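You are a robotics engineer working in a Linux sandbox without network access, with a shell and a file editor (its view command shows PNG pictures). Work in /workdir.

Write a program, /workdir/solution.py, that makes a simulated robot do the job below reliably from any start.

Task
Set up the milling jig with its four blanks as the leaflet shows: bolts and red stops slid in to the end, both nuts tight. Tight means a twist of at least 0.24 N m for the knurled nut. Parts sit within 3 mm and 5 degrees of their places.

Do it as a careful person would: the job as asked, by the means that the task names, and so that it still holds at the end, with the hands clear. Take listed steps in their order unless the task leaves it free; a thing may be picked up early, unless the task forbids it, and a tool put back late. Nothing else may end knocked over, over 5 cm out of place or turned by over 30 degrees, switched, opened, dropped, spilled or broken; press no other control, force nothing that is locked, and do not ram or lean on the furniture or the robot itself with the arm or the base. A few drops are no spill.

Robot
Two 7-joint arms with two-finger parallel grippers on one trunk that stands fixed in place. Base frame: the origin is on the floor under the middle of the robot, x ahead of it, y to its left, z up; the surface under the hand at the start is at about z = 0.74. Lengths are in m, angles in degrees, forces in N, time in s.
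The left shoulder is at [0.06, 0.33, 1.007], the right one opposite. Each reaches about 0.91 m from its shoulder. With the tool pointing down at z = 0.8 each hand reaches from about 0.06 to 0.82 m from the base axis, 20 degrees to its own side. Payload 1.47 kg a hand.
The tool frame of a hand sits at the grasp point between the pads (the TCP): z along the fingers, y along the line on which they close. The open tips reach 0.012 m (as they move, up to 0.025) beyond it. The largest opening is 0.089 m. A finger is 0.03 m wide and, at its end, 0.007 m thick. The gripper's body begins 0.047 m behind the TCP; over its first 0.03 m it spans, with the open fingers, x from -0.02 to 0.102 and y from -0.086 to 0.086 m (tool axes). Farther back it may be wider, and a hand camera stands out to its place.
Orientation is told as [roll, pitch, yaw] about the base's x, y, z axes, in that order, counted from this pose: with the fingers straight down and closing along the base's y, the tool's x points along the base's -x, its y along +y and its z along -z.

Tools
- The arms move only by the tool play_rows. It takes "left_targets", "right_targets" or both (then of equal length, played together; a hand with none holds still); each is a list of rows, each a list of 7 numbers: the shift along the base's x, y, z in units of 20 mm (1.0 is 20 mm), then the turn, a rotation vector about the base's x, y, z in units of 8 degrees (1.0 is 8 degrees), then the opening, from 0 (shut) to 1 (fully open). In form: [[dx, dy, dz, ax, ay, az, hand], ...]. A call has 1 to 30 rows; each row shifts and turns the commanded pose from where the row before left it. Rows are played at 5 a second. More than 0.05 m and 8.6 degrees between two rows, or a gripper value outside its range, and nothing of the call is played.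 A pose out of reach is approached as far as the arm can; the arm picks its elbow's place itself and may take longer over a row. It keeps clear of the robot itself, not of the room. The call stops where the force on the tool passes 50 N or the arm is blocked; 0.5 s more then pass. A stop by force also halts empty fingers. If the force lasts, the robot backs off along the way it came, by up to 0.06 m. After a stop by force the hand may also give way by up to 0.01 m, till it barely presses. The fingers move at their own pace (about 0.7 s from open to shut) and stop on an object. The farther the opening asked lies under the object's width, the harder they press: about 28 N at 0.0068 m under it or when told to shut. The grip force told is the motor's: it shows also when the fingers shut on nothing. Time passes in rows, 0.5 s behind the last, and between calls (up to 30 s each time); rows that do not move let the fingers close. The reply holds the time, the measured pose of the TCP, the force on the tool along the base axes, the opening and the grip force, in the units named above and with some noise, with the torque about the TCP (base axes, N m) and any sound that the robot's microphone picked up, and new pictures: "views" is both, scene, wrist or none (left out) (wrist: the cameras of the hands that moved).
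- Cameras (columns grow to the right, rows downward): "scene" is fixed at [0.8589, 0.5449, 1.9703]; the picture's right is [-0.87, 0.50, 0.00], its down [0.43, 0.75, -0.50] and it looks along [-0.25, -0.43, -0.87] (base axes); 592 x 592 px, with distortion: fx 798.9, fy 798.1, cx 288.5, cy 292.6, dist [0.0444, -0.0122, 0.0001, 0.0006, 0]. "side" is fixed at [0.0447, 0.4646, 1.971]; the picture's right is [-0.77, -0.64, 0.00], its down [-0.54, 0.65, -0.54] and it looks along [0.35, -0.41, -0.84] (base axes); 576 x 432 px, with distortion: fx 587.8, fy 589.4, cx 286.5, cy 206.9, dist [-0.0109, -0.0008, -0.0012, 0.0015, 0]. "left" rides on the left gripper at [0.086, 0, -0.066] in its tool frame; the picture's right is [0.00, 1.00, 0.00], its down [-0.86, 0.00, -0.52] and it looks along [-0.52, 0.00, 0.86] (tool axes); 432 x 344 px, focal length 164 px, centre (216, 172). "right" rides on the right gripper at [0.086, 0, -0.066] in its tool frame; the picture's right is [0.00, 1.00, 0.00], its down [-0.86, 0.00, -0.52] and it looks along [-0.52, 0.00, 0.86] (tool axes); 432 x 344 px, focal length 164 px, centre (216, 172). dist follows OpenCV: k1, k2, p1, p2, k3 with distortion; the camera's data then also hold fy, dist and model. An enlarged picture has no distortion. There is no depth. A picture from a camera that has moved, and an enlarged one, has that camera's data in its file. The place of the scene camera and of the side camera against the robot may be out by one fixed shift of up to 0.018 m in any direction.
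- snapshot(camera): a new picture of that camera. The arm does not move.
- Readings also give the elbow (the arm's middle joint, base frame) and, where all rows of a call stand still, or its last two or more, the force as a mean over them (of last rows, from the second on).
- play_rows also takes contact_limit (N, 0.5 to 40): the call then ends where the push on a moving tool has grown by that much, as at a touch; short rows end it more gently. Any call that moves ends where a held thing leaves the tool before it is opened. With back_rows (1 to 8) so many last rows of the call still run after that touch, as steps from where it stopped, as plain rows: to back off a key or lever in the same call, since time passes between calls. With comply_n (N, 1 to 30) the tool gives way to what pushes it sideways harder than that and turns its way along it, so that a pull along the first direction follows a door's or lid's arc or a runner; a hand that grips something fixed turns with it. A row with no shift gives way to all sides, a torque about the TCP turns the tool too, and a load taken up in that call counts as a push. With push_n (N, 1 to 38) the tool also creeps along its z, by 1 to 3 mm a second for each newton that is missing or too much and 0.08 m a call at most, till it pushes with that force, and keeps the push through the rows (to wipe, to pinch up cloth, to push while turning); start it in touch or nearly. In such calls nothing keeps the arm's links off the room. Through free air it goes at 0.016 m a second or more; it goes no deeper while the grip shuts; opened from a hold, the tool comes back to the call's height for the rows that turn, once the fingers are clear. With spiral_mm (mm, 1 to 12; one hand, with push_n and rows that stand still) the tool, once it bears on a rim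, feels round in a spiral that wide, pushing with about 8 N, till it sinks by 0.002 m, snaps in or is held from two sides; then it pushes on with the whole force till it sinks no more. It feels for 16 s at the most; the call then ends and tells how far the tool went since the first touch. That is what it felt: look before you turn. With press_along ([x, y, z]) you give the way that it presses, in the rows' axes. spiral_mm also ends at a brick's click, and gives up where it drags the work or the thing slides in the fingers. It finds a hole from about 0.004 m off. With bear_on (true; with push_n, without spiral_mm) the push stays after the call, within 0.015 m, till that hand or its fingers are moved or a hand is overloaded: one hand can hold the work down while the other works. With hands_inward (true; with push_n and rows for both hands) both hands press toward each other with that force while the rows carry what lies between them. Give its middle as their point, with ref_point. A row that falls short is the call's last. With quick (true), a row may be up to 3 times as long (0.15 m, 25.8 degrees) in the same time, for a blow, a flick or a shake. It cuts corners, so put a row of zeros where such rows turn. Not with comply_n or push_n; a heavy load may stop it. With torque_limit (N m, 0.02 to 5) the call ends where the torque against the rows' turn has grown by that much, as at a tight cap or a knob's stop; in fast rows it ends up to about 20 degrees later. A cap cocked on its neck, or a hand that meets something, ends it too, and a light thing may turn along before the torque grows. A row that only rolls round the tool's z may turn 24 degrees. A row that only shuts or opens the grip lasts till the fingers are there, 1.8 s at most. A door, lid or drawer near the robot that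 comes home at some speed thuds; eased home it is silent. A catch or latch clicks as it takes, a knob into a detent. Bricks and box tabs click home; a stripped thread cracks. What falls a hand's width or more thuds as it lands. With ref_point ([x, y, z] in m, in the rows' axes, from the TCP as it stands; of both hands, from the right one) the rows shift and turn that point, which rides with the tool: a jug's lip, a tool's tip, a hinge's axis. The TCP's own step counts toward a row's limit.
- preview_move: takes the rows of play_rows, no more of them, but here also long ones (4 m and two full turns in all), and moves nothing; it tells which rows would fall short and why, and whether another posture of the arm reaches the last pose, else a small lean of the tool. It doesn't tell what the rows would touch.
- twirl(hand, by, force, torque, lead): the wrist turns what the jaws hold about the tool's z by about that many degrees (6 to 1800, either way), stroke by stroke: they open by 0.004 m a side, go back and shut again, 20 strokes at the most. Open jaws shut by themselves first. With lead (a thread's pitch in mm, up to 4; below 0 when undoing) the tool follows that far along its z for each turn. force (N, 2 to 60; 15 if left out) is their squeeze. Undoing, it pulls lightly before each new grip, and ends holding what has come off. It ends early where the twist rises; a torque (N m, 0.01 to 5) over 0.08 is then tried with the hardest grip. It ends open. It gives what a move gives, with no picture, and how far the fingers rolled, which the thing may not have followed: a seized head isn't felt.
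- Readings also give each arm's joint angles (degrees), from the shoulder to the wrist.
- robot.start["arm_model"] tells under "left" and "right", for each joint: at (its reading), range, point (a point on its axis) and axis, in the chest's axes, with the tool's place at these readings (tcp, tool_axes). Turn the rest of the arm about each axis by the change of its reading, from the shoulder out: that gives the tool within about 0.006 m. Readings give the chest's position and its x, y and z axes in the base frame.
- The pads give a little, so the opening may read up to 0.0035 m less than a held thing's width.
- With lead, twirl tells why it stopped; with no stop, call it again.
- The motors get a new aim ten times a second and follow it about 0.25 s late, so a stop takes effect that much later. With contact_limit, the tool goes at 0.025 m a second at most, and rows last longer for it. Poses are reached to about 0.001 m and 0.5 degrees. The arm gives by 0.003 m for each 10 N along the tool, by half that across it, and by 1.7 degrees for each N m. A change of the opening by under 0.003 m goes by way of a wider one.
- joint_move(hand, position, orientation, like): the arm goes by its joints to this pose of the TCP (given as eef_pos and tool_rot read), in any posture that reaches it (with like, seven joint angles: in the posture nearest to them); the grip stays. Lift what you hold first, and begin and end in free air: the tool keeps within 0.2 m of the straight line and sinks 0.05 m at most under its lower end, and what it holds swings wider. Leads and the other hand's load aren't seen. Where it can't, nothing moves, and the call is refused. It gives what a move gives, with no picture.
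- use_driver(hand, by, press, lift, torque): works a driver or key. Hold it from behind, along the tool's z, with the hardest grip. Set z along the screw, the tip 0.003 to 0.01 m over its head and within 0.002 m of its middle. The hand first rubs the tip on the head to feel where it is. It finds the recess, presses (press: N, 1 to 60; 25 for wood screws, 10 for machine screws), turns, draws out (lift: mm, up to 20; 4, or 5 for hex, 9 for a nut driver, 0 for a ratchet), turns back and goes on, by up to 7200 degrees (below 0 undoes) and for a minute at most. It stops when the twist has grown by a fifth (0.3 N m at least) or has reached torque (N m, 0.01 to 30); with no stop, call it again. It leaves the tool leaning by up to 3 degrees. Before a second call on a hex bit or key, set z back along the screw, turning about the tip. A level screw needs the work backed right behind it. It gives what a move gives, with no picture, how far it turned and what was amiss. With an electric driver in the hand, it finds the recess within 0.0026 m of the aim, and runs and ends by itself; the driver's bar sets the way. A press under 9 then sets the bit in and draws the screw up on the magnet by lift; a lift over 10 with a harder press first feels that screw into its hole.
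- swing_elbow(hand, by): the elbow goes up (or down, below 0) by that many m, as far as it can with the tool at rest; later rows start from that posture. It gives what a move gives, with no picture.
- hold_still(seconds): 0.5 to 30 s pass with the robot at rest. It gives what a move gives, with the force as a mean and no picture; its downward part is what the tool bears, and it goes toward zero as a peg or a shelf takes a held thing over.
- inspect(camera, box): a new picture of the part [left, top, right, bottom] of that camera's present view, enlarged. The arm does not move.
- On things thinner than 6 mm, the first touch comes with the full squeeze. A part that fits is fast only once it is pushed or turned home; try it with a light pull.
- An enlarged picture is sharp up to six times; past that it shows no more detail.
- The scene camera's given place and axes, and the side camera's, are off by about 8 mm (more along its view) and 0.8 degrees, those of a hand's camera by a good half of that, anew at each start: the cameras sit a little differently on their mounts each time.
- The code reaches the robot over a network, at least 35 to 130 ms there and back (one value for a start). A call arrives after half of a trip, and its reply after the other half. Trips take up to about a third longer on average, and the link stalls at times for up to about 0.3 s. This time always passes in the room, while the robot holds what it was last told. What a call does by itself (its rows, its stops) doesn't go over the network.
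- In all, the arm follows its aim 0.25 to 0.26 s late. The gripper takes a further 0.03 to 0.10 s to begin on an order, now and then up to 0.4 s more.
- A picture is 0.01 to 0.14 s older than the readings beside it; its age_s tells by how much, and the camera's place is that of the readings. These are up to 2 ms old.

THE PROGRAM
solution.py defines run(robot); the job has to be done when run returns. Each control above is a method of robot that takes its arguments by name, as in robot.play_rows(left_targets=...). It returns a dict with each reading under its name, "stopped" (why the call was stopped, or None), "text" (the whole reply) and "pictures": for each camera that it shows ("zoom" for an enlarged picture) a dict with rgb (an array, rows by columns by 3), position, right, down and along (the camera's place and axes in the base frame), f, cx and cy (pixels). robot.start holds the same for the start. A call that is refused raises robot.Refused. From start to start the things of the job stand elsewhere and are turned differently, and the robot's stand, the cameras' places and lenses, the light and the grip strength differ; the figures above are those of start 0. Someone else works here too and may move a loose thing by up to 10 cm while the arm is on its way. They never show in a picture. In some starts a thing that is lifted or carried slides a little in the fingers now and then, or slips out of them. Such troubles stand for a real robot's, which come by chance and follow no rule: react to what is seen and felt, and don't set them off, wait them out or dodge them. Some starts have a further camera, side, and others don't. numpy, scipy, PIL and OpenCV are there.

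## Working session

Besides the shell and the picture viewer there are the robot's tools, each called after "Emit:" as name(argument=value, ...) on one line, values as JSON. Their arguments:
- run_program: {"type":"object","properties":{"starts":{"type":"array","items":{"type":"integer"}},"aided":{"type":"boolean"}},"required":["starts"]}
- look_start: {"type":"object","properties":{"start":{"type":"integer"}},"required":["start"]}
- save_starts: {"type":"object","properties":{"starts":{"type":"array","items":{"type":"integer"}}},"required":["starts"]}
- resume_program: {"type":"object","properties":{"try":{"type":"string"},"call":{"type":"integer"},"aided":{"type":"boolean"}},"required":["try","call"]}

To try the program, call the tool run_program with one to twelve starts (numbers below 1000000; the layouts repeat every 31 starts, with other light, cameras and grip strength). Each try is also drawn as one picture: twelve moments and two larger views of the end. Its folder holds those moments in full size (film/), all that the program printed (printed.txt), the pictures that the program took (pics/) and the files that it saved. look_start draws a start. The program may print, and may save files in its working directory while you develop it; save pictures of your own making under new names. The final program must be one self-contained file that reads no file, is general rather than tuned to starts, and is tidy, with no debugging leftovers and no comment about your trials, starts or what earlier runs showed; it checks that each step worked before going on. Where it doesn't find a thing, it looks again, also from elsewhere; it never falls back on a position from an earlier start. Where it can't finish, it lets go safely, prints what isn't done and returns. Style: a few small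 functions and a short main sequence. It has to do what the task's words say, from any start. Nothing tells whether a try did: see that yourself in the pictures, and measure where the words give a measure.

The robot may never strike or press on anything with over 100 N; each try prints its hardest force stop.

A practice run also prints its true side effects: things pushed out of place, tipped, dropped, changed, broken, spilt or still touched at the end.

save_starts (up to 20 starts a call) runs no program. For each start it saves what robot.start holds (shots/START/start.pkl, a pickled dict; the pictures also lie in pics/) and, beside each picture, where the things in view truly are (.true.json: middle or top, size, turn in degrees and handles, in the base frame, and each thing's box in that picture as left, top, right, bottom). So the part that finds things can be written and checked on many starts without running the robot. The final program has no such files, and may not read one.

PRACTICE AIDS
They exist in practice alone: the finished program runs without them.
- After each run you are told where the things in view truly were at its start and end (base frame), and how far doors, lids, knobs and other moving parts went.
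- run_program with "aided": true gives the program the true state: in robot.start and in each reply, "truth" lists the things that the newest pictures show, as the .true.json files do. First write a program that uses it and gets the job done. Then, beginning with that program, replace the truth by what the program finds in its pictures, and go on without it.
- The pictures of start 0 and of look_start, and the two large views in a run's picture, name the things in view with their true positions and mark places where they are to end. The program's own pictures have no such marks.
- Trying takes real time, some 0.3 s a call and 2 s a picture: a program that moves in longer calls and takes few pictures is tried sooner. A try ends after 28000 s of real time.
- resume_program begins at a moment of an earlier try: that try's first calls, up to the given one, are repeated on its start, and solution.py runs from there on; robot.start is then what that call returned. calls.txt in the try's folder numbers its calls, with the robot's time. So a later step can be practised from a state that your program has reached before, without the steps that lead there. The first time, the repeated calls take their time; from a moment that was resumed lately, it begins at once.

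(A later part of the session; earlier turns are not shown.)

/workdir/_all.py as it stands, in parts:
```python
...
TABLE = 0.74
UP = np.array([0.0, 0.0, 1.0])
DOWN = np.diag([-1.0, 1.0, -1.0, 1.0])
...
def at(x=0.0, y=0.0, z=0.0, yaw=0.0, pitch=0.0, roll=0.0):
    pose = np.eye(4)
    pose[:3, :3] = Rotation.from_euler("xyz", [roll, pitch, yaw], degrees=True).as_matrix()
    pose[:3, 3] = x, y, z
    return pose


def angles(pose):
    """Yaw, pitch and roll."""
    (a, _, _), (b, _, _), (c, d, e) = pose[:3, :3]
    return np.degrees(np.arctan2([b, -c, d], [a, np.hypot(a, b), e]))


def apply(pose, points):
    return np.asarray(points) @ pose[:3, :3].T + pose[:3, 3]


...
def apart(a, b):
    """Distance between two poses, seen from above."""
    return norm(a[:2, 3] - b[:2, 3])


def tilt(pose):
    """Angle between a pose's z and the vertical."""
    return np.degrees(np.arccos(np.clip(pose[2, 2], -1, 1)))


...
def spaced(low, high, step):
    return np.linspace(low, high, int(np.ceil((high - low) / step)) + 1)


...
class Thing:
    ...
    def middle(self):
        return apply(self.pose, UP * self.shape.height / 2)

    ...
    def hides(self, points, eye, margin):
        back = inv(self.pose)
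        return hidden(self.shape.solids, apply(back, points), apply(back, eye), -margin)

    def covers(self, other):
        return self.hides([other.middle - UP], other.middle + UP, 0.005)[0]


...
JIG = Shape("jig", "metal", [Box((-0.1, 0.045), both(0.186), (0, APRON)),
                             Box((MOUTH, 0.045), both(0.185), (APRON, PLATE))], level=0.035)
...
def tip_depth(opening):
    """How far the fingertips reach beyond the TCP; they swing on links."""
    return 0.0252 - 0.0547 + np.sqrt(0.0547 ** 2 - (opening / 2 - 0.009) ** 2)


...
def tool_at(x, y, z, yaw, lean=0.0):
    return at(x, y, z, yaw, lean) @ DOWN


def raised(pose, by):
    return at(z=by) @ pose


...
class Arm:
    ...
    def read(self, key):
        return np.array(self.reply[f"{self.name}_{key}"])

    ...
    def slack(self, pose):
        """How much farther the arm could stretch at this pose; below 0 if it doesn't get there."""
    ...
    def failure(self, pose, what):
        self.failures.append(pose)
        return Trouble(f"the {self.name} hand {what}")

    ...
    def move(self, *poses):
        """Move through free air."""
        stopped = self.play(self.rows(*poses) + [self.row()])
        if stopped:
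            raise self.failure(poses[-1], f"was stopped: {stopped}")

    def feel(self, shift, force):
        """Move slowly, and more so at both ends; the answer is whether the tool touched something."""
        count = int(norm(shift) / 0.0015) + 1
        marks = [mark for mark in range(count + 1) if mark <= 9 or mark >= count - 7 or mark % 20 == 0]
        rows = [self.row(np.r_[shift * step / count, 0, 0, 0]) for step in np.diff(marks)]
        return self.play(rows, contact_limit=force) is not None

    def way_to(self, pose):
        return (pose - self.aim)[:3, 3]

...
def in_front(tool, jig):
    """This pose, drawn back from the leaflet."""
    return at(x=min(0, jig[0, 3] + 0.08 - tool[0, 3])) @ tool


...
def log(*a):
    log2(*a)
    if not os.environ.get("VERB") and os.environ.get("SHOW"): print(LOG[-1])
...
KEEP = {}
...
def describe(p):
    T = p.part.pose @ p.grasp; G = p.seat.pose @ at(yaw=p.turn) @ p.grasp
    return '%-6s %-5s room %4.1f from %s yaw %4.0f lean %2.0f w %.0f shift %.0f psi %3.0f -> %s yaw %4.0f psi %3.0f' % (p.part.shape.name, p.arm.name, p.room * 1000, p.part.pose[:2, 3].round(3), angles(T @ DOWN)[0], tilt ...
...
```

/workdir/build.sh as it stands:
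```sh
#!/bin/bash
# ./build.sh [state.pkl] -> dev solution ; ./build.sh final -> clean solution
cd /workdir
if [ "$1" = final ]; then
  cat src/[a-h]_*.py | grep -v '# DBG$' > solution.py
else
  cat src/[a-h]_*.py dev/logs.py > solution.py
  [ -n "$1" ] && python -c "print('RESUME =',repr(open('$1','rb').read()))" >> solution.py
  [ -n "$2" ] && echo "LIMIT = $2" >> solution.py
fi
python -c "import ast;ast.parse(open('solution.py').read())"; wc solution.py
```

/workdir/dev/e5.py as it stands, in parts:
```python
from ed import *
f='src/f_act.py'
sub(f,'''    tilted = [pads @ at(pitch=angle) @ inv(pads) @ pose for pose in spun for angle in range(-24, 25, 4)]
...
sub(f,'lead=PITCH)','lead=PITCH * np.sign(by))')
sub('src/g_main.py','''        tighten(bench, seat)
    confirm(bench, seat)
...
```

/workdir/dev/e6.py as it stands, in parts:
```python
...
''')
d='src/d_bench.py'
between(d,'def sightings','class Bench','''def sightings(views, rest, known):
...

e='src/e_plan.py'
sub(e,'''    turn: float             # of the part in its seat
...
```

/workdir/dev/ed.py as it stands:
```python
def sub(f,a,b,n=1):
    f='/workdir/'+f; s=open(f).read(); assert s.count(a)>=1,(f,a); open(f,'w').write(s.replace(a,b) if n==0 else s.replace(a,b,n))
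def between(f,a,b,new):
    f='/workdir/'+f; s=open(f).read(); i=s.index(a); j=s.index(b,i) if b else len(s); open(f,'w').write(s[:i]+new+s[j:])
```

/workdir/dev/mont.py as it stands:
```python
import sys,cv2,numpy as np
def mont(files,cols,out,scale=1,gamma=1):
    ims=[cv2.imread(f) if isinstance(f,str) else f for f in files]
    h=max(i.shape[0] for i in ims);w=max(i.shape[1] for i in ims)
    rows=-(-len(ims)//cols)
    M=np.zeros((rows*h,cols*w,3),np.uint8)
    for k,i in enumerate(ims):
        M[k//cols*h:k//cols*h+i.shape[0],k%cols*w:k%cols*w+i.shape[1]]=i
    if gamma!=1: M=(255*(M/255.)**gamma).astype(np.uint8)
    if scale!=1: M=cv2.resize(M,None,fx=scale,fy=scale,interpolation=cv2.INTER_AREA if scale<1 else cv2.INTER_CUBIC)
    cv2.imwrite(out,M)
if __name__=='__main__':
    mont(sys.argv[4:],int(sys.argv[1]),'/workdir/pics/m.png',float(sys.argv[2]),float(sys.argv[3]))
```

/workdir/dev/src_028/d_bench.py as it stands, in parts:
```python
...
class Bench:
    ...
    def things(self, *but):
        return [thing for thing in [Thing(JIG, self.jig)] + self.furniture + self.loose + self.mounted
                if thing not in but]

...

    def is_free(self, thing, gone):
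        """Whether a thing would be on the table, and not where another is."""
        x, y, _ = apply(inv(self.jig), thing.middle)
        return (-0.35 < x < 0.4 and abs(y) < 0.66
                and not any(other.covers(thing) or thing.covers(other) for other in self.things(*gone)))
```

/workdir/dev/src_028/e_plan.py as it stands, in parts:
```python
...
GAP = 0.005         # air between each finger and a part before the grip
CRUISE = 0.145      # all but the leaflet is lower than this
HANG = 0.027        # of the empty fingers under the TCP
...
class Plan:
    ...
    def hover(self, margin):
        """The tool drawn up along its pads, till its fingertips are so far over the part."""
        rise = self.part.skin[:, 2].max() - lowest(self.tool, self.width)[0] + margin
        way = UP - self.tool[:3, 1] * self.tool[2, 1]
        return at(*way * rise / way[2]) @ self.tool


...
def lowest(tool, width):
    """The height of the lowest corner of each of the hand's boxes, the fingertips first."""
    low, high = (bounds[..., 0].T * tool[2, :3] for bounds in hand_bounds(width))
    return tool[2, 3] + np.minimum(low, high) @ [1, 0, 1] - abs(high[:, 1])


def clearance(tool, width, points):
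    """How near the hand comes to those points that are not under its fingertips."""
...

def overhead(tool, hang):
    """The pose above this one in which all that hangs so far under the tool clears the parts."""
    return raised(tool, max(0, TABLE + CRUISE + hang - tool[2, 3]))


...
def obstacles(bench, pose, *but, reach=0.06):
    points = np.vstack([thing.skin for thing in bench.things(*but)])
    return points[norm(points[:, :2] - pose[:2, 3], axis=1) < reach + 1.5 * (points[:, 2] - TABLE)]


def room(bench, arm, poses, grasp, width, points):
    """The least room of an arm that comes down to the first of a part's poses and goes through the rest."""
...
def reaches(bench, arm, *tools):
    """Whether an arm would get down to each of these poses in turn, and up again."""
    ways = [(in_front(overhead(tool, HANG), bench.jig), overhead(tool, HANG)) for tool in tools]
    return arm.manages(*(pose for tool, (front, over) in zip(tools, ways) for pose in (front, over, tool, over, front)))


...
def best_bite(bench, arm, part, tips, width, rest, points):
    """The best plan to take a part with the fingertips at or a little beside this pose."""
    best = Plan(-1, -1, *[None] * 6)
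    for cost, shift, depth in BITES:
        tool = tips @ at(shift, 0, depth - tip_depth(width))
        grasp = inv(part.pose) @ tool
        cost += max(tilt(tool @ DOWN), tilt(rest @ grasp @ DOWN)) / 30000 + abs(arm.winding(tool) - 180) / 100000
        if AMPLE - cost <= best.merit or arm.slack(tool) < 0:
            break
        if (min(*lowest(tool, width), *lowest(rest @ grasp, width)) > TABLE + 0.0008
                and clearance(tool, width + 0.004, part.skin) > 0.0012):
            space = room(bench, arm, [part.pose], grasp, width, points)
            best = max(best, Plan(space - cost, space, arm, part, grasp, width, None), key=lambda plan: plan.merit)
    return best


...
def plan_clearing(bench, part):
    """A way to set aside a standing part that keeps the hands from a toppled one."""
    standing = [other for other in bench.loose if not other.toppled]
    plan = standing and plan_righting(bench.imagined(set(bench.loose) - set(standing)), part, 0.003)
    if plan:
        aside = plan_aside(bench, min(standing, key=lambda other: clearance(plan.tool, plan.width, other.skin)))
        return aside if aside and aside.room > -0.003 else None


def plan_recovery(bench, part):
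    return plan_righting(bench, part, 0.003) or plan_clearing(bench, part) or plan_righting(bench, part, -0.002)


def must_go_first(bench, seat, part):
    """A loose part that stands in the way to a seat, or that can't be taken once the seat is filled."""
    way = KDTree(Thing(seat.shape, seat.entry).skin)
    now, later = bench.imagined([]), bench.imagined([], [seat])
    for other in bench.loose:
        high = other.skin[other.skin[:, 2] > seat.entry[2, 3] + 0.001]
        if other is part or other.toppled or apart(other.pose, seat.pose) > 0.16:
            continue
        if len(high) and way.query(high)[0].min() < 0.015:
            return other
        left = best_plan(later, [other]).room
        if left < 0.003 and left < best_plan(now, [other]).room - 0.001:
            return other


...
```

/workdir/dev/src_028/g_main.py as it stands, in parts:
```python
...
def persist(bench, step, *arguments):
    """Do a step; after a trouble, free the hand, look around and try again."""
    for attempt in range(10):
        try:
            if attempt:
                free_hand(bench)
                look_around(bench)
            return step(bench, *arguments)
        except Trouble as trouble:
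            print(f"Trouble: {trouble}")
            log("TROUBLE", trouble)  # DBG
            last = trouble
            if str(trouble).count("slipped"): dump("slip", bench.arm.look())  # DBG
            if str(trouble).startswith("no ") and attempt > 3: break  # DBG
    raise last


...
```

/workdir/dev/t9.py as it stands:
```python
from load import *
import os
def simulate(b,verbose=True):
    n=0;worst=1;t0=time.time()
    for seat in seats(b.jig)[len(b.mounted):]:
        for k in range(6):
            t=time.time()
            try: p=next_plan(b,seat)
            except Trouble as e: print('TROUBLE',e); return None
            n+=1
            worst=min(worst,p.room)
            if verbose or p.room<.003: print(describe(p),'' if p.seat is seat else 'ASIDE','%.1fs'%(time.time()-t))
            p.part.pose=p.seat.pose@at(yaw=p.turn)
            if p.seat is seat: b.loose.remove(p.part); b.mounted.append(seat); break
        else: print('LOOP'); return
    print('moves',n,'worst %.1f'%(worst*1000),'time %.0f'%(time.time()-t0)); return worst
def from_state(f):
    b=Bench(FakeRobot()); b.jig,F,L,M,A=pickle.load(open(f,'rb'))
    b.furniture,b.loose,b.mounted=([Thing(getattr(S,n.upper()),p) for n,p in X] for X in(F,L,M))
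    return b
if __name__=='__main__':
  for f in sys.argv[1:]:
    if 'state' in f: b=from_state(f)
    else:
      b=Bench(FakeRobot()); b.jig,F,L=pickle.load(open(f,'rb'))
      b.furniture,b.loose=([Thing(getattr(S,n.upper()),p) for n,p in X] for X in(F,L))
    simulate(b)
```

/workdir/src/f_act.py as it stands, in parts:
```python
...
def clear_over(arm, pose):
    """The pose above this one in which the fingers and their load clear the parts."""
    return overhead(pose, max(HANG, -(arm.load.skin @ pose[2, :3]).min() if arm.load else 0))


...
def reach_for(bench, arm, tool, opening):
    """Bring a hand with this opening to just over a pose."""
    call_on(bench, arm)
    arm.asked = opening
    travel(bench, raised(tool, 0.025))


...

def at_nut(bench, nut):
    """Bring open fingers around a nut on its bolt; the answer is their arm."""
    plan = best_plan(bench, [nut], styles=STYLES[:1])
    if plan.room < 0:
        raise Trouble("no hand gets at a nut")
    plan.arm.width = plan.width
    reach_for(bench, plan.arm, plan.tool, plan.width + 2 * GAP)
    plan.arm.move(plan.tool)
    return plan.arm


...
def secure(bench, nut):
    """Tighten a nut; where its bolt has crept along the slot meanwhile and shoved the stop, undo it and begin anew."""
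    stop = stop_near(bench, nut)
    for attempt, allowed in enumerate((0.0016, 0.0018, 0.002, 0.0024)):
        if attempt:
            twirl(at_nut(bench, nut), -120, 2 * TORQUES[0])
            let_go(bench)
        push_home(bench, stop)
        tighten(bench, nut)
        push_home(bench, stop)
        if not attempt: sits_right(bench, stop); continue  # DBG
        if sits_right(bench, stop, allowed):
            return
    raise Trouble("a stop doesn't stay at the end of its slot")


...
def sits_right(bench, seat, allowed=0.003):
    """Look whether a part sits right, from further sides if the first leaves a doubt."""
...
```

View /workdir/pics/m.png

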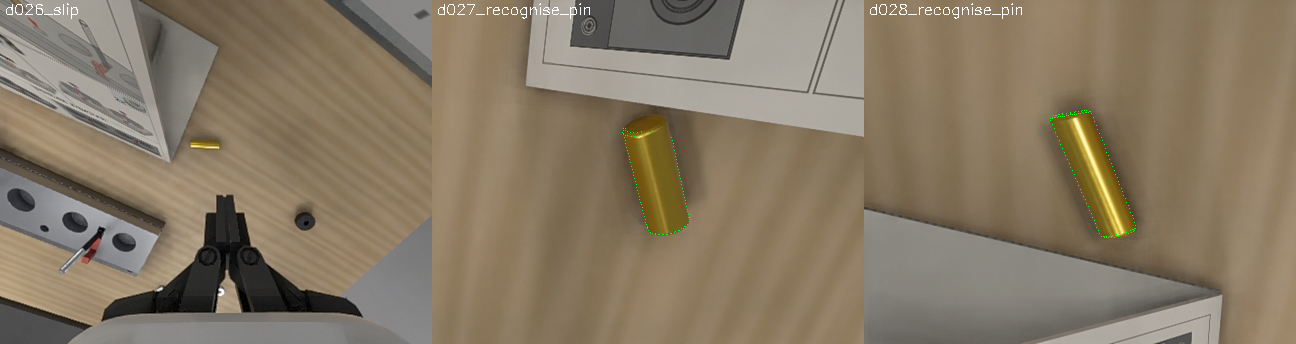

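```bash
cd /workdir && python dev/brief.py 029_start51 | awk '/a blank slipped/{f=1} f' | cut -c1-230 | head -62; cat dev/t18.py
```

```text
 385    !! TROUBLE a blank slipped out of the left hand
 396    !! recognise blank [ 0.6245 -0.0124  0.7705] 0 0 [0.8425 0.2117 0.2559]
 396    !! found blank [ 0.6245 -0.0124] 0
 396    !! missing []
 396 blank  l r7.0 L0 w58 s0 |m -0.2,0.5 0d q0.71 |h -0.2,0.0,0.0 0,-0,-0 q0.66/0.62/0.53 j0.3 q0.83 low 0.5,-0.5,-0.5 |m 0.5,-0.6 -0d q0.80
 423 blank  l r7.0 L0 w58 s0 |m -0.3,0.8 0d q0.76 |h -0.3,0.1,-0.0 -0,-0,-0 q0.63/0.60/0.54 j0.6 q0.76 low 0.4,-0.1,0.1 |m 0.5,0.4 -0d q0.80
 448 blank  l r7.0 L0 w58 s0 |m -0.6,0.2 0d q0.66 |h 0.1,-0.4,-0.0 0,0,0 q0.62/0.61/0.53 j0.3 q0.78 low 0.4,-0.2,0.5 |m -0.1,-0.6 -0d q0.75
 471 blank  l r7.0 L12 w58 s0 |m -1.2,0.2 0d q0.77
 488    !! . play_rows {'left_targets': 18} [711.6 390.5 949.8] [170.2  12.   -0.4] F [0.6 0.4 0.4] M [-0.08 -0.07 -0.03] o 0 j [-24  32  24  83 -12  56  -9] stopped in row 8 (left hand): the held thing left the tool; the commande
 488    !! TROUBLE a blank slipped out of the left hand
 499    !! recognise blank [0.7926 0.4041 0.7634] 76 22.31 [0.12 0.5415 0.1648]
 499    !! found blank [0.7652 0.3929] 76
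 499    !! missing []
 506 blank  l r7.0 L30 w58 s8 ASIDE |m -0.3,0.4 -0d q0.59 |h -1.9,-0.2,10.7 0,-12,-0 q0.23/0.25/0.67 set -0.7,0.8,8.6
 532    !! TROUBLE something lies where a blank was to be set down
       |h -0.5,0.0,9.7 0,-10,-0 q0.26/0.32/0.70 set 0.4,0.0,-0.6
 555    !! recognise blank [0.3697 0.2517 0.7634] 76 22.31 [0.08216 0.6788 0.07488]
 555    !! found blank [0.3423 0.2404] 76
 557    !! missing []
 560 blank  l r7.0 L12 w58 s7 ASIDE |m 0.1,0.4 -0d q0.76 |h 0.4,-0.3,0.9 -0,-0,0 q0.74/0.77/0.71 set 0.2,-0.2,0.3
 595    !! recognise blank [0.3688 0.2507 0.7705] 0 0 [0.8545 0.2014 0.2762]
 595    !! found blank [0.3688 0.2507] 0
 595 blank  l r7.0 L0 w58 s0 |m 0.3,0.2 0d q0.65
 610    !! . play_rows {'left_targets': 12} [538.9 185.8 947.7] [140.8  -0.2  -0.3] F [0.3 0.1 0.4] M [-0.02  0.    0.01] o 0.0001 j [ 35   8 -19 111   2  62 -25] stopped in row 12 (left hand): the held thing left the tool; the co
 610    !! | heard: thud
 610    !! TROUBLE a blank slipped out of the left hand
 622    !! recognise blank [0.4233 0.2764 0.7634] 76 106.8 [0.1255 0.6584 0.1526]
 622    !! found blank [0.4318 0.248 ] 76
 622    !! missing []
 631 blank  r r7.0 L15 w34 s8 ASIDE |m -0.5,-0.2 -0d q0.63
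 645    !! TROUBLE the right hand met something on the way to a blank
 646    !! missing []
 651 blank  l r7.0 L12 w34 s8 ASIDE |m -0.1,0.5 0d q0.56
 663    !! TROUBLE the left hand met something on the way to a blank
 664    !! missing []
 667 blank  l r7.0 L15 w34 s8 ASIDE |m -0.1,0.7 -0d q0.60
 688    !! TROUBLE the left hand missed a blank
 691    !! missing []
 700 blank  r r7.0 L12 w34 s8 ASIDE |m -0.5,-0.3 0d q0.60
 714    !! TROUBLE the right hand met something on the way to a blank
 716    !! missing []
 721 blank  l r6.2 L45 w34 s10 ASIDE |m 0.7,1.7 0d q0.56
 742    !! TROUBLE the left hand met something on the way to a blank
 744    !! missing []
 753 blank  l r7.0 L12 w34 s5 ASIDE |m -0.6,-0.9 -0d q0.61 |h 0.7,-0.6,0.9 0,-0,0 q0.71/0.76/0.69 set 0.2,0.0,0.3
 785    !! | heard: thud
 792    !! recognise blank [0.3926 0.2237 0.7634] 76 -2.881 [0.03 0.1098 0.03976]
 792    !! TROUBLE a blank isn't where it was set down
 801    !! recognise blank [0.2886 0.2149 0.7634] 76 41.21 [0.09831 0.7069 0.07795]
 801    !! found blank [0.2663 0.1954] 76
 801    !! missing []
 810 blank  l r7.0 L30 w58 s6 ASIDE |m -1.0,0.0 -0d q0.78 |h 0.4,-0.2,0.8 -0,-0,0 q0.77/0.77/0.71 set -0.1,-0.1,-0.9
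 847    !! recognise blank [0.3292 0.1708 0.7705] 0 0 [0.8534 0.1961 0.2754]
 847    !! found blank [0.3292 0.1708] 0
 847 blank  l r7.0 L0 w58 s0 |m -0.2,0.3 0d q0.65 |h 0.2,-0.2,-0.0 -0,0,-0 q0.63/0.63/0.56 j0.5 q0.75 low 0.5,-0.0,0.6 |m -0.1,0.5 -0d q0.77
 873 clamp  l r7.0 L0 w72 s0 pus 12.5,0.0,-0.1 |m -1.1,-0.2 0d q0.74 |h 0.0,-0.3,0.0 -0,0,0 q0.83/0.70/0.63 j0.7 q0.83 b0.2,0.8 q0.50 low 0.4,-0.6,-0.1 |m -0.1,-0.1 0d q0.78
 912 clamp  r r7.0 L0 w72 s0 pus 12.3,0.1,0.6 |m 0.4,0.2 0d q0.88 |h 0.1,0.1,0.0 0,0,0 q0.83/0.79/0.71 j0.5 q0.84 b-0.2,-0.2 q0.55 low 0.9,-0.2,0.7 |m -0.8,-0.6 -0d q0.79
 956 washer r r7.0 L0 w25 s0 |m -0.1,0.5 0d q0.76 |h -0.7,0.4,-0.0 0,0,0 q0.69/0.61/0.54 j1.6 q0.82 b-0.3,-0.0 q0.51 low -0.4,0.4,-1.1 |m -0.2,0.7 -0d q0.70
 978 washer l r7.0 L0 w25 s0 |m -0.8,-0.1 0d q0.69 |h 0.1,-0.0,-0.0 0,0,-0 q0.58/0.52/0.46 j0.4 q0.81 b0.0,-0.2 q0.50 low -0.3,-0.9,-0.9 |m 0.2,-0.8 -0d q0.67
1005 nut    r r7.0 L0 w36 s0 |m 0.4,0.9 0d q0.67 |h 0.3,-0.1,0.0 -0,0,0 q0.63/0.62/0.55 j0.6 q0.82 b-0.2,-0.2 q0.50 low 0.5,0.8,1.3  tw400 pus 10.5,1.5,1.1  tw1060 T tw754 T tw2 pus 7.2,1.2,1.1 |m -3.1,-0.9 -3d q0.62 |m -3.0,-0.6 
1367 nut    r r7.0 L0 w36 s0 |m 0.3,-0.1 0d q0.59 |h -1.6,-0.0,2.7 0,0,-0 q0.58/0.65/0.60 j0.2 q0.74 b-0.1,-0.3 q0.49 low 1.2,0.9,-0.1  tw400 pus 10.3,1.7,-0.8  tw1060 T tw728 T tw1 pus 9.5,-0.0,-0.0 |m -1.1,0.9 2d q0.69  tw-120 p
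end  1729 1193   47 
"""plan_righting on random drops"""
from load import *
from t9 import from_state
from scipy.spatial import KDTree
from collections import Counter
rng=np.random.default_rng(int(sys.argv[1])); N=int(sys.argv[2]); only=sys.argv[3:]
runs=sorted(glob.glob('/workdir/runs/020_*'))
res={}
def drop(b,part,rest):
    pts=KDTree(np.vstack([t.skin[:,:2] for t in b.things(part) if t.shape is not LEAFLET]))
    for k in range(200):
        pose=at(*(part.pose[:2,3]+rng.normal(0,.04,2)),0,rng.uniform(0,360))@rest.pose
        t=Thing(part.shape,pose)
        if pts.query(t.skin[:,:2])[0].min()>.001 and t.middle[0]>.29 and apply(inv(b.jig),t.skin)[:,0].max()<(.15 if abs(t.middle[1]-b.jig[1,3])<.24 else .4): return pose
for shape in PARTS:
  if only and shape.name not in only: continue
  for rest in shape.rests[1:]:
    out=[];t0=time.time()
    for n in range(N):
        while True:
            b=from_state(rng.choice(glob.glob(rng.choice(runs)+'/state_*')))
            if len(b.mounted)<19 and S._seats(b.jig)[len(b.mounted)].shape is shape and any(p.shape is shape for p in b.loose): break
        c=[p for p in b.loose if p.shape is shape]; part=c[rng.integers(len(c))]
        part.pose=drop(b,part,rest); steps=''; start=part.pose
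        for k in range(6):
            if not part.toppled: break
            p=plan_recovery(b,part)
            if p is None: steps+='X'; break
            if p.part is not part: steps+='A'; p.part.pose=p.seat.pose@at(yaw=p.turn); continue
            steps+='%s(%.0f>%.0f r%.0f)'%('U' if tilt(p.seat.pose)<tilt(part.pose)-1 else 'm',tilt(p.tool@DOWN),tilt(p.seat.pose@p.grasp@DOWN),p.room*1000)
            part.pose=p.seat.pose
            if 0<tilt(part.pose)<shape.settles+1: part.pose=at(*part.middle[:2],TABLE)
        if part.toppled: steps+=str(((Thing(shape,start).middle-b.jig[:3,3])[:2]).round(2))
        out.append(steps)
    print(shape.name,round(tilt(rest.pose)),'fail',sum('[' in s for s in out),'/',N,'%.1fs'%((time.time()-t0)/N),'\n   ','  '.join(out),flush=True)
```

```bash
cd /workdir && awk '$1>=631 && $1<=792' runs/029_start51/log.txt | grep -E "PLAN|contact_limit|TROUBLE|targets': 1\}|thud" | sed -E "s/play_rows //; s/_targets//; s/stopped in row.*TOUCH/TOUCH/; s/ M \[[^]]*\]//" | cut -c1-6,17-215 | head -50; ls runs/029_start51 | grep blank | sed -n '14,40p' | tr '\n' ' '
```

```text
  631 PLAN blank  right room  7.0 from [0.432 0.248] yaw  -73 lean 15 w 34 shift 8 psi 228 -> [0.378 0.223] yaw  -73 psi 225 ASIDE
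  645       . {'right': 18, 'contact_limit': 3} [424.7 271.8 803.7] [-73.1  14.9   0.2] F [ 1.7 -0.7  0.7] o 0.044 j [ 44  52  18  72  -3  48 -50] TOUCH
  645 TROUBLE the right hand met something on the way to a blank
  651 PLAN blank  left  room  7.0 from [0.431 0.248] yaw  107 lean 12 w 34 shift 8 psi 116 -> [0.378 0.223] yaw  107 psi 121 ASIDE
  663       . {'left': 18, 'contact_limit': 3} [423.4 272.6 805.5] [106.9 -11.9   0. ] F [ 0.1 -0.7 -0.1] o 0.044 j [-24   3  37 143 -18  42 -46] TOUCH
  663 TROUBLE the left hand met something on the way to a blank
  667 PLAN blank  left  room  7.0 from [0.431 0.248] yaw  -73 lean 15 w 34 shift 8 psi 296 -> [0.378 0.223] yaw  -73 psi 301 ASIDE
  686       . {'left': 18, 'contact_limit': 3} [423.  272.2 779.6] [-73.3  15.   -0. ] F [ 0.9 -0.4 -0.4] o 0.044 j [  6   8   8 142 -22  40 139] 
  688       . {'left': 1} [423.2 272.2 779.7] [-73.3  15.    0.1] F [ 0.7 -0.8  0.9] o 0.0394 j [  6   8   8 142 -22  40 139] 
  688 TROUBLE the left hand missed a blank
  689       . {'left': 1} [423.2 272.2 779.7] [-73.3  15.    0.1] F [ 0.2 -0.4 -1.2] o 0.0498 j [  6   8   8 142 -22  40 139] 
  700 PLAN blank  right room  7.0 from [0.431 0.249] yaw  107 lean 12 w 34 shift 8 psi  48 -> [0.395 0.238] yaw  152 psi  90 ASIDE
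  714       . {'right': 18, 'contact_limit': 3} [423.  272.5 802.6] [107.4 -11.8   0.2] F [-0.2 -0.2  0.3] o 0.044 j [ 42  55  23  68 -11  53 134] TOUCH
  714 TROUBLE the right hand met something on the way to a blank
  721 PLAN blank  left  room  6.2 from [0.431 0.249] yaw  -73 lean 45 w 34 shift 10 psi 297 -> [0.378 0.223] yaw  -73 psi 303 ASIDE
  742       . {'left': 18, 'contact_limit': 3} [426.2 268.9 794.2] [-72.8  45.2  -0.2] F [ 0.7  0.1 -0.2] o 0.0435 j [  2  26  27 121 -41  79 162] TOUCH
  742 TROUBLE the left hand met something on the way to a blank
  753 PLAN blank  left  room  7.0 from [0.431 0.25 ] yaw  -73 lean 12 w 34 shift 5 psi 296 -> [0.369 0.252] yaw -118 psi 259 ASIDE
  768       . {'left': 18, 'contact_limit': 3} [424.7 270.8 779.5] [-73.5 -12.   -0. ] F [ 0.4  0.5 -0.1] o 0.0435 j [-30   3  36 152  24  23  90] 
  769       . {'left': 1} [424.7 270.7 779.6] [-73.5 -11.9  -0. ] F [-0.3  0.1 -0.9] o 0.0333 j [-30   3  36 152  24  23  90] 
  779       . {'left': 11, 'contact_limit': 4} [361.2 234.9 766.9] [-117.7   64.4   -0.1] F [-0.5 -0.7 -4. ] o 0.0333 j [-58 -54 119 147 -11  42 130] TOUCH
  780       . {'left': 1} [361.3 235.  766.9] [-117.7   64.4   -0.1] F [0.6 0.9 0.8] o 0.0442 j [-58 -54 119 147 -11  42 130] 
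  785         | heard: thud
  792 TROUBLE a blank isn't where it was set down
d054_sight_blank.pkl d055_measure_blank.pkl d056_measure_blank.pkl d058_recognise_blank.pkl d059_recognise_blank.pkl d060_measure_blank.pkl d061_hold_blank.pkl d062_hold_blank.pkl d063_recognise_blank.pkl d064_recognise_blank.pkl d065_measure_blank.pkl d066_hold_blank.pkl d067_recognise_blank.pkl d068_recognise_blank.pkl d069_measure_blank.pkl d071_recognise_blank.pkl d072_recognise_blank.pkl d073_measure_blank.pkl d074_measure_blank.pkl d075_measure_blank.pkl d076_measure_blank.pkl d077_measure_blank.pkl d078_measure_blank.pkl d079_hold_blank.pkl d080_recognise_blank.pkl d081_recognise_blank.pkl d082_recognise_blank.pkl 
```

```bash
cd /workdir/dev && python - <<'EOF'
from ed import *
sub('src/f_act.py','''        if not attempt: sits_right(bench, stop); continue  # DBG
''','')
sub('src/e_plan.py','''        """The tool drawn up along its pads, till its fingertips are so far over the part."""
        rise = self.part.skin[:, 2].max() - lowest(self.tool, self.width)[0] + margin
        way = UP - self.tool[:3, 1] * self.tool[2, 1]
        return at(*way * rise / way[2]) @ self.tool
''','''        """The tool drawn up till its fingertips are so far over the part."""
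        return drawn_up(self.tool, self.part.skin[:, 2].max() - lowest(self.tool, self.width)[0] + margin)


def drawn_up(tool, rise):
    """The tool raised along its pads."""
    way = UP - tool[:3, 1] * tool[2, 1]
    return at(*way * rise / way[2]) @ tool
''')
sub('src/e_plan.py','''def overhead(tool, hang):''','''def passes(tool, width, skin):
    """Whether the fingers get down to this pose, and up again, without touching a part."""
    rise = drawn_up(tool, 1)[:3, 3] - tool[:3, 3]
    swept = np.vstack([skin - by * rise for by in spaced(0, np.ptp(skin[:, 2]), 0.005)])
    return clearance(tool, width, swept) > 0.0012


def overhead(tool, hang):''')
sub('src/e_plan.py','''                and clearance(tool, width + 0.004, part.skin) > 0.0012):''','''                and all(passes(pose @ grasp, width + 0.004, apply(pose, part.shape.skin))
                        for pose in (part.pose, rest))):''')
sub('src/e_plan.py','''def must_go_first(''','''def strokes(bench, part):
    """Level shifts along which a part could slide, first those that end in the open and near a free spot."""
    def is_open(stroke):
        return not any((other.hides(skin, skin + stroke, -0.001) & ~other.hides(skin, skin + 0.001 * UP, 0)).any()
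                       for other in others)

    def cost(stroke):
        end = (part.middle + stroke)[:2]
        return 0.3 * norm(end - [0.45, 0.8 * end[1]]) - min(0.07, outlines.query(end)[0])

    skin, others = part.skin + 0.002 * UP, bench.things(part)
    outlines = KDTree(np.vstack([other.skin[:, :2] for other in others]))
    shifts = (length * at(yaw=turn)[:3, 0] for length, turn in product((0.1, 0.06, 0.03), range(0, 360, 15)))
    return sorted((shift for shift in shifts if bench.is_over_table(part.middle + 2 * shift) and is_open(shift)),
                  key=cost)


def shove_starts(part, stroke):
    """Poses of the shut fingers just behind a part, the lowest and most upright first."""
    skin, heading = part.skin, np.degrees(np.arctan2(stroke[1], stroke[0]))
    heights = spaced(skin[:, 2].min() + 0.003, skin[:, 2].max() - 0.004, 0.01)
    for z, lean, turn in product(heights, (0, 15, 30), range(0, 360, 90)):
        tips = tool_at(*part.middle, heading + turn, lean) @ at(z=-tip_depth(0))
        tools = (at(*-back * stroke / norm(stroke)) @ raised(tips, z - lowest(tips, 0)[0])
                 for back in spaced(0.015, 0.08, 0.002))
        yield from islice((tool for tool in tools if passes(tool, SHUT, skin)), 1, 2)


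def plan_shove(bench, part):
    """A way to push a part that no hand can pinch: the plan for the shut fingers and their stroke, or None."""
    points = obstacles(bench, part.pose, part, reach=0.3)
    for stroke in strokes(bench, part)[:20]:
        path = [at(*share * stroke) @ part.pose for share in spaced(0, 1, 0.2)]
        for tool, arm in product(shove_starts(part, stroke), bench.arms):
            grasp = inv(part.pose) @ tool
            if (room(bench, arm, path, grasp, SHUT, points) > 0.0012 and passes(tool, SHUT, points)
                    and reaches(bench, arm, tool, path[-1] @ grasp)):
                return Plan(0, 0, arm, part, grasp, 0, None), stroke


def must_go_first(''')
sub('src/e_plan.py','''CRUISE = 0.145 ''','''SHUT = -2 * GAP     # the width that stands for shut fingers
CRUISE = 0.145 ''')
sub('src/d_bench.py','''    def is_free(self, thing, gone):
        """Whether a thing would be on the table, and not where another is."""
        x, y, _ = apply(inv(self.jig), thing.middle)
        return (-0.35 < x < 0.4 and abs(y) < 0.66
''','''    def is_over_table(self, point):
        x, y, _ = apply(inv(self.jig), point)
        return -0.35 < x < 0.4 and abs(y) < 0.66

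    def is_free(self, thing, gone):
        """Whether a thing would be on the table, and not where another is."""
        return (self.is_over_table(thing.middle)
''')
EOF
cd .. && ./build.sh && cat dev/load.py && cat > dev/t23.py <<'EOF'
"""shove plans from a run's last state"""
from load import *
from t9 import from_state
for r in sys.argv[1:]:
    D=f'/workdir/runs/{r}'; b=from_state(sorted(glob.glob(D+'/state*'))[-1])
    for part in [p for p in b.loose if p.toppled]:
      for k in range(4):
        t=time.time(); p=plan_recovery(b,part)
        print(r,part.shape.name,apply(inv(b.jig),part.middle).round(3),'tilt %.0f'%tilt(part.pose),'->',p and describe(p)[:60],'%.0fs'%(time.time()-t),flush=True)
        if p: break
        t=time.time(); s=plan_shove(b,part)
        print('    shove',len(strokes(b,part)),s and (s[0].arm.name,s[1].round(3),apply(inv(b.jig)@s[0].tool,[0,0,tip_depth(0)]).round(3),angles(s[0].tool@DOWN).round()),'%.0fs'%(time.time()-t),flush=True)
        if not s: break
        part.pose=at(*s[1]*(1-.004/norm(s[1])))@part.pose
        if not Thing(JIG,b.jig).covers(part): part.pose=raised(part.pose,TABLE-part.skin[:,2].min())
EOF
cd dev && python t23.py 029_start137 028_start20 $(cd ../runs; ls -d 027_*) ; rm -f log.txt
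```

```text
 1976 11954 94116 solution.py
import sys,pickle,json,glob,numpy as np,cv2,time
import types
S=types.ModuleType('S'); sys.modules['S']=S
src=''.join(open(f).read() for f in sorted(glob.glob('/workdir/src/[a-h]_*.py')))+open('/workdir/dev/logs.py').read()
exec(compile(src,'/workdir/_all.py','exec'),S.__dict__); open('/workdir/_all.py','w').write(src)
from S import *
np.set_printoptions(precision=4,suppress=True,linewidth=160)
class FakeRobot:
    class Refused(Exception): pass
    def preview_move(self,**k): return {'text':'ok'}
    start={f'{n}_{k}':v for n in('left','right') for k,v in(('opening',.089),('eef_pos',[.4,0,1]),('tool_rot',[0,0,0]),('joint angles',[0,0,0,90,0,70,-150]))}
def mkview(d,arm,wide,opening=.089):
    v=View.__new__(View); v.arm=arm
    for k in('rgb','f','centre','told'): setattr(v,k,d[k])
    v.fingers=finger(d.get('opening',opening))+[PALM]
    sm=cv2.GaussianBlur(v.rgb.astype(np.float32),(0,0),.7)
    if wide: arm.wood=wood_colour(sm,arm.wood)
    v.image=sm/arm.wood; v.fields={}
    return v
def load(run):
    V,jig=pickle.load(open(glob.glob(f'/workdir/runs/{run}/views.pkl')[0],'rb'))
    b=Bench(FakeRobot()); arms={a.name:a for a in b.arms}
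    return {k:[mkview(d,arms[d['arm']],not k.startswith('cal')) for d in vs] for k,vs in V.items()},b,arms
def truth(start):
    out={}
    for f in glob.glob(f'/workdir/shots/{start}/pics/*.true.json'):
        for t in json.load(open(f))['things']: out[(t['name'],tuple(t['centre']))]=t
    return list(out.values())
sys.path.insert(0,'/workdir/dev')
from mont import mont
029_start137 pin [ 0.229 -0.183  0.008] tilt 90 -> None 1s
    shove 59 None 1s
028_start20 nut [-0.003  0.004  0.056] tilt 91 -> None 3s
    shove 10 ('left', array([0.1, 0. , 0. ]), array([-0.035,  0.004,  0.07 ]), array([0., 0., 0.])) 1s
028_start20 nut [0.093 0.004 0.018] tilt 91 -> nut    right room  7.0 from [0.647 0.055] yaw -161 lean  0 w 0s
027_start74 nut [-0.011 -0.208  0.01 ] tilt 180 -> nut    right room  6.2 from [ 0.528 -0.354] yaw  -90 lean 60 0s
027_start76 nut [0.    0.045 0.076] tilt 2 -> nut    left  room -1.6 from [ 0.54  -0.054] yaw   95 lean  0 4s
027_start77 nut [-0.242 -0.19   0.01 ] tilt 180 -> nut    right room  7.0 from [ 0.346 -0.14 ] yaw  135 lean 60 0s
027_start97 nut [-0.14  -0.087  0.01 ] tilt 180 -> nut    left  room  7.0 from [ 0.492 -0.139] yaw -135 lean 60 0s
```

```bash
cd /workdir/dev && python - <<'EOF'
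from ed import *
sub('src/e_plan.py','''    for z, lean, turn in product(heights, (0, 15, 30), range(0, 360, 90)):
''','''    for z, lean, turn in product(heights, (0, 15, 30, 45), sorted(range(0, 360, 30), key=lambda turn: turn % 90)):
''')
EOF
python t23.py 029_start137 028_start20 ; rm -f log.txt
```

```text
029_start137 pin [ 0.229 -0.183  0.008] tilt 90 -> None 1s
    shove 59 ('right', array([-0.097, -0.026,  0.   ]), array([ 0.254, -0.177,  0.022]), array([-135.,   45.,   -0.])) 0s
029_start137 pin [ 0.137 -0.208  0.008] tilt 90 -> pin    right room  7.0 from [ 0.689 -0.278] yaw  -64 lean 30 0s
028_start20 nut [-0.003  0.004  0.056] tilt 91 -> None 3s
    shove 10 ('left', array([0.1, 0. , 0. ]), array([-0.035,  0.004,  0.07 ]), array([0., 0., 0.])) 2s
028_start20 nut [0.093 0.004 0.018] tilt 91 -> nut    right room  7.0 from [0.647 0.055] yaw -161 lean  0 w 0s
```

```bash
cd /workdir/dev && cat > t24.py <<'EOF'
from load import *
from t9 import from_state
b=from_state(sorted(glob.glob('/workdir/runs/029_start137/state*'))[-1]); part=[p for p in b.loose if p.toppled][0]
points = obstacles(b, part.pose, part, reach=0.3); arm=b.arms[1]
stroke=strokes(b,part)[0]; print(stroke)
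path = [at(*share * stroke) @ part.pose for share in spaced(0, 1, 0.2)]
for tool in shove_starts(part,stroke):
    if arm.slack(tool)>0:
        g=inv(part.pose)@tool; above=overhead(tool,(tool-part.pose)[2,3])
        print(angles(tool@DOWN).round(), round(lowest(tool,0)[0]-TABLE,3),'slack %.3f %.3f'%(arm.slack(tool),arm.slack(above)),[round(clearance(t,SHUT,points),3) for t in [p@g for p in path]+[in_front(above,b.jig)]],passes(tool,SHUT,points))
EOF
python t24.py | sed 's/np.float64//g'; rm -f log.txt
```

```text
[-0.0966 -0.0259  0.    ]
[-165.   15.    0.] 0.003 slack 0.042 0.030 [(-0.015), (-0.008), (0.003), (0.004), (0.006), (0.008), (1.0)] False
[-135.   15.    0.] 0.003 slack 0.028 0.016 [(-0.006), (-0.007), (-0.01), (-0.009), (-0.007), (0.007), (1.0)] False
[135.  15.   0.] 0.003 slack 0.018 0.005 [(-0.027), (-0.015), (-0.013), (-0.009), (0.001), (0.012), (1.0)] False
[165.  15.  -0.] 0.003 slack 0.038 0.027 [(-0.017), (-0.012), (-0.009), (0.006), (0.015), (0.024), (1.0)] False
[-165.   30.    0.] 0.003 slack 0.094 0.092 [(-0.012), (0.003), (0.004), (0.006), (0.013), (0.027), (1.0)] False
[-135.   30.   -0.] 0.003 slack 0.069 0.064 [(-0.008), (-0.009), (-0.005), (0.006), (0.021), (0.027), (1.0)] False
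[135.  30.   0.] 0.003 slack 0.048 0.041 [(-0.016), (-0.014), (-0.012), (-0.003), (0.005), (0.015), (1.0)] False
[-105.   30.    0.] 0.003 slack 0.016 0.007 [(-0.011), (-0.008), (-0.002), (0.009), (0.021), (0.03), (1.0)] False
[165.  30.  -0.] 0.003 slack 0.087 0.083 [(-0.013), (-0.011), (0.001), (0.01), (0.019), (0.034), (1.0)] False
[-135.   45.   -0.] 0.003 slack 0.097 0.102 [(-0.003), (0.008), (0.02), (0.019), (0.019), (0.03), (0.109)] False
[-165.   15.    0.] 0.011 slack 0.044 0.030 [(-0.011), (0.0), (0.003), (0.004), (0.006), (0.008), (1.0)] False
[-135.   15.    0.] 0.011 slack 0.028 0.014 [(-0.006), (-0.007), (-0.01), (-0.009), (-0.003), (0.005), (1.0)] False
[135.  15.   0.] 0.011 slack 0.020 0.005 [(-0.022), (-0.013), (-0.012), (-0.003), (0.002), (0.015), (1.0)] False
[-105.   15.   -0.] 0.011 slack 0.003 -0.012 [(-0.01), (-0.01), (-0.01), (0.002), (0.013), (0.026), (1.0)] False
[165.  15.  -0.] 0.011 slack 0.041 0.027 [(-0.014), (-0.012), (-0.0), (0.008), (0.018), (0.028), (1.0)] False
[-165.   30.    0.] 0.011 slack 0.101 0.096 [(-0.003), (0.003), (0.004), (0.006), (0.023), (0.032), (1.0)] False
[-135.   30.   -0.] 0.011 slack 0.074 0.067 [(-0.01), (-0.009), (-0.001), (0.009), (0.021), (0.032), (1.0)] False
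[135.  30.   0.] 0.011 slack 0.052 0.043 [(-0.015), (-0.012), (-0.008), (0.0), (0.012), (0.021), (1.0)] False
[-105.   30.    0.] 0.011 slack 0.024 0.013 [(-0.009), (-0.007), (0.004), (0.017), (0.028), (0.035), (1.0)] False
[165.  30.  -0.] 0.011 slack 0.093 0.088 [(-0.012), (-0.005), (0.004), (0.016), (0.028), (0.037), (1.0)] False
[-135.   45.   -0.] 0.011 slack 0.105 0.109 [(0.001), (0.014), (0.019), (0.019), (0.027), (0.039), (0.118)] True
```

```bash
cd /workdir/dev && python - <<'EOF'
from ed import *
between('src/e_plan.py','def shove_starts(','def plan_shove(','''def shove_starts(part, stroke):
    """Poses of the shut fingers just behind a part, the lowest and most upright first."""
    skin, frame = part.skin, at(*part.middle, np.degrees(np.arctan2(stroke[1], stroke[0])))
    heights = spaced(skin[:, 2].min() + 0.003, skin[:, 2].max() - 0.004, 0.01)
    sidesteps = np.ptp(skin @ frame[:3, 1]) * np.array([0, -0.3, 0.3])
    turns = sorted(range(0, 360, 30), key=lambda turn: turn % 90)
    for z, lean, sidestep, turn in product(heights, (0, 15, 30), sidesteps, turns):
        tips = frame @ tool_at(0, sidestep, 0, turn, lean) @ at(z=-tip_depth(0))
        tips = raised(tips, z - lowest(tips, 0)[0])
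        tools = (at(*-back * frame[:3, 0]) @ tips for back in spaced(0.015, 0.08, 0.002))
        yield from islice((tool for tool in tools if passes(tool, SHUT, skin)), 1, 2)


''')
sub('src/f_act.py','''def at_nut(''','''def shove(bench, plan, stroke):
    """Push a part gently along; it is then to be looked for again."""
    arm = plan.arm
    reach_for(bench, arm, plan.hover(-0.02), 0)
    bench.loose.remove(plan.part)
    if not arm.feel(arm.way_to(plan.tool), 3):
        arm.feel(stroke, 5)
        arm.feel(0.005 * arm.way_to(plan.tool) / max(0.005, apart(arm.pose, plan.tool)), 5)
    arm.move(clear_over(arm, arm.pose))
    raise arm.failure(plan.tool, f"could only push a {plan.part.shape.name}")


def at_nut(''')
sub('src/g_main.py','''            if plan:
                return plan
''','''            if plan:
                return plan
            push = plan_shove(bench, part)
            if push:
                log("PLAN shove", part.shape.name, push[0].arm.name, push[1], angles(push[0].tool @ DOWN), lowest(push[0].tool, 0)[0])  # DBG
                shove(bench, *push)
''')
sub('src/g_main.py','for attempt in range(10):','for attempt in range(18):')
sub('src/g_main.py','''            if str(trouble).startswith("no ") and attempt > 3: break  # DBG''','''            KEEP["no"] = KEEP.get("no", 0) + 1 if str(trouble).startswith("no ") and attempt else 0  # DBG
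            if KEEP["no"] > 3: break  # DBG''')
EOF
python t23.py 029_start137 028_start20 ; python - <<'EOF'
import re
s=open('/workdir/dev/t18.py').read()
s=s.replace("            if p is None: steps+='X'; break\n","""            if p is None:
                s=plan_shove(b,part)
                if s is None: steps+='X'; break
                steps+='S%d'%(norm(s[1])*100); part.pose=at(*s[1]*(1-.004/norm(s[1])))@part.pose; continue
""")
open('/workdir/dev/t18.py','w').write(s)
EOF
nproc; for s in "bolt" "stop" "pin liner clamp washer" "blank" "nut"; do (OMP_NUM_THREADS=1 python t18.py 5 20 $s > /tmp/t18_${s// /_}.txt 2>&1 &) ; done; sleep 100; cat /tmp/t18_*.txt | sed -E 's/\([^)]*\)//g' | cut -c1-250; rm -f log.txt
```

```text
029_start137 pin [ 0.229 -0.183  0.008] tilt 90 -> None 1s
    shove 59 ('right', array([-0.1,  0. ,  0. ]), array([ 0.27 , -0.198,  0.011]), array([-150.,   30.,   -0.])) 1s
029_start137 pin [ 0.133 -0.183  0.008] tilt 90 -> pin    right room  7.0 from [ 0.686 -0.253] yaw  -64 lean 30 0s
028_start20 nut [-0.003  0.004  0.056] tilt 91 -> None 3s
    shove 10 ('left', array([0.1, 0. , 0. ]), array([-0.035,  0.004,  0.07 ]), array([0., 0., 0.])) 4s
028_start20 nut [0.093 0.004 0.018] tilt 91 -> nut    right room  7.0 from [0.647 0.055] yaw -161 lean  0 w 0s
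2
blank 76 fail 0 / 20 0.4s 
    U  U  U  mU  U  U  U  U  U  mU  mU  U  U  mU  U  U  U  U  U  U
blank 180 fail 0 / 20 0.9s 
    UU  mUU  UU  UU  UU  UU  UU  mUU  mUU  UU  UU  UU  UU  UU  UU  UU  UU  UU  UU  UU
bolt 96 fail 0 / 20 0.4s 
    mU  U  mU  U  U  mU  U  mU  mU  U  U  mU  mU  U  mU  mU  U  U  mU  mU
bolt 93 fail 0 / 20 0.4s 
    mU  U  U  U  U  U  U  mU  U  U  mU  mU  U  U  U  mU  U  U  U  U
nut 44 fail 0 / 20 0.3s 
    U  U  U  U  U  U  U  U  U  U  U  U  U  mU  U  U  U  U  U  U
nut 90 fail 0 / 20 0.6s 
    U  mU  mU  mU  U  mU  U  U  U  mU  mU  U  mU  U  U  mU  U  U  U  mU
nut 180 fail 0 / 20 0.4s 
    UU  UU  UU  UU  UmU  mUmU  UU  UmU  UU  UU  UU  UU  UU  UU  UmU  UU  UU  UU  UU  UU
pin 90 fail 3 / 12 2.2s 
    X[ 0.23 -0.22]  U  U  U  mU  U  X[ 0.33 -0.21]  U  mU  mU  mU  X[ 0.33 -0.31]
liner 90 fail 0 / 12 1.0s 
    U  U  U  U  U  U  U  mU  mU  U  U  mU
clamp 90 fail 0 / 12 0.7s 
    U  U  U  U  U  U  U  U  U  mU  U  U
washer 90 fail 0 / 12 0.6s 
    U  U  U  U  U  U  U  U  U  U  U  U
pin 90 fail 0 / 20 0.4s 
    mU  mU  U  U  mU  U  U  mU  mU  mU  U  U  U  mU  U  mU  mU  U  mU  mU
liner 90 fail 0 / 20 0.4s 
    U  mU  U  mU  U  U  U  mU  U  mU  mU  mU  U  U  U  U  U  mU  U  U
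clamp 90 fail 0 / 20 0.2s 
    mU  U  U  U  U  U  U  U  U  U  U  U  U  U  U  U  U  U  U  U
washer 90 fail 0 / 20 0.2s 
    U  U  U  U  U  U  U  U  U  U  U  U  U  mU  U  U  U  U  U  U
stop 98 fail 0 / 20 0.9s 
    mU  mU  mU  mU  mU  mU  mU  mU  mU  mU  mU  mU  mU  mU  mU  mU  mU  mU  mU  mU
stop 98 fail 0 / 20 0.6s 
    U  mU  mU  mU  mU  mU  mU  mU  mU  mU  U  mU  mU  mU  mU  mU  mU  mU  mU  mU
stop 90 fail 0 / 20 0.2s 
    U  mU  U  mU  U  mU  mU  mU  mU  mU  U  U  U  U  mU  mU  mU  U  U  U
stop 90 fail 0 / 20 0.8s 
    mU  U  U  mU  mU  U  mU  U  mU  mU  mU  mU  U  mU  mU  mU  mU  mU  mU  U
stop 145 fail 0 / 20 0.3s 
    UU  UU  UU  UU  UU  UU  UU  UU  UU  UU  mUU  UU  UU  UU  UU  UU  UU  UU  UU  UU
```

```bash
cd /workdir/dev && python - <<'EOF'
from ed import *
sub('src/g_main.py','''            if plan:
                return plan
''','''            if KEEP.setdefault(("shoved", len(bench.mounted)), part) is part: plan = None  # DBG
            if plan:
                return plan
''')
s=open('/workdir/dev/t18.py').read()
s=s.replace("glob.glob('/workdir/runs/020_*')","glob.glob('/workdir/runs/02[089]_*')").replace("(.15 if abs(t.middle[1]-b.jig[1,3])<.24 else .4): return pose","(.4) and not (lambda q:((q[:,0]>-.002)&(abs(q[:,1])<.217)).any())(apply(inv(b.furniture[0].pose@at(pitch=-30)),t.skin)): return pose")
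s=s.replace("'  '.join(out)","'  '.join(re.sub(r'\\([^)]*\\)','',o) for o in out if 'S' in o or '[' in o)").replace("from collections","import re\nfrom collections")
open('/workdir/dev/t18.py','w').write(s)
EOF
cd .. && ./build.sh && cd dev && rm -f /tmp/t18_* && (OMP_NUM_THREADS=1 nice python t18.py 6 100 > /tmp/t18_all.txt 2>&1 &)
```

```text
 1996 12070 95177 solution.py
```

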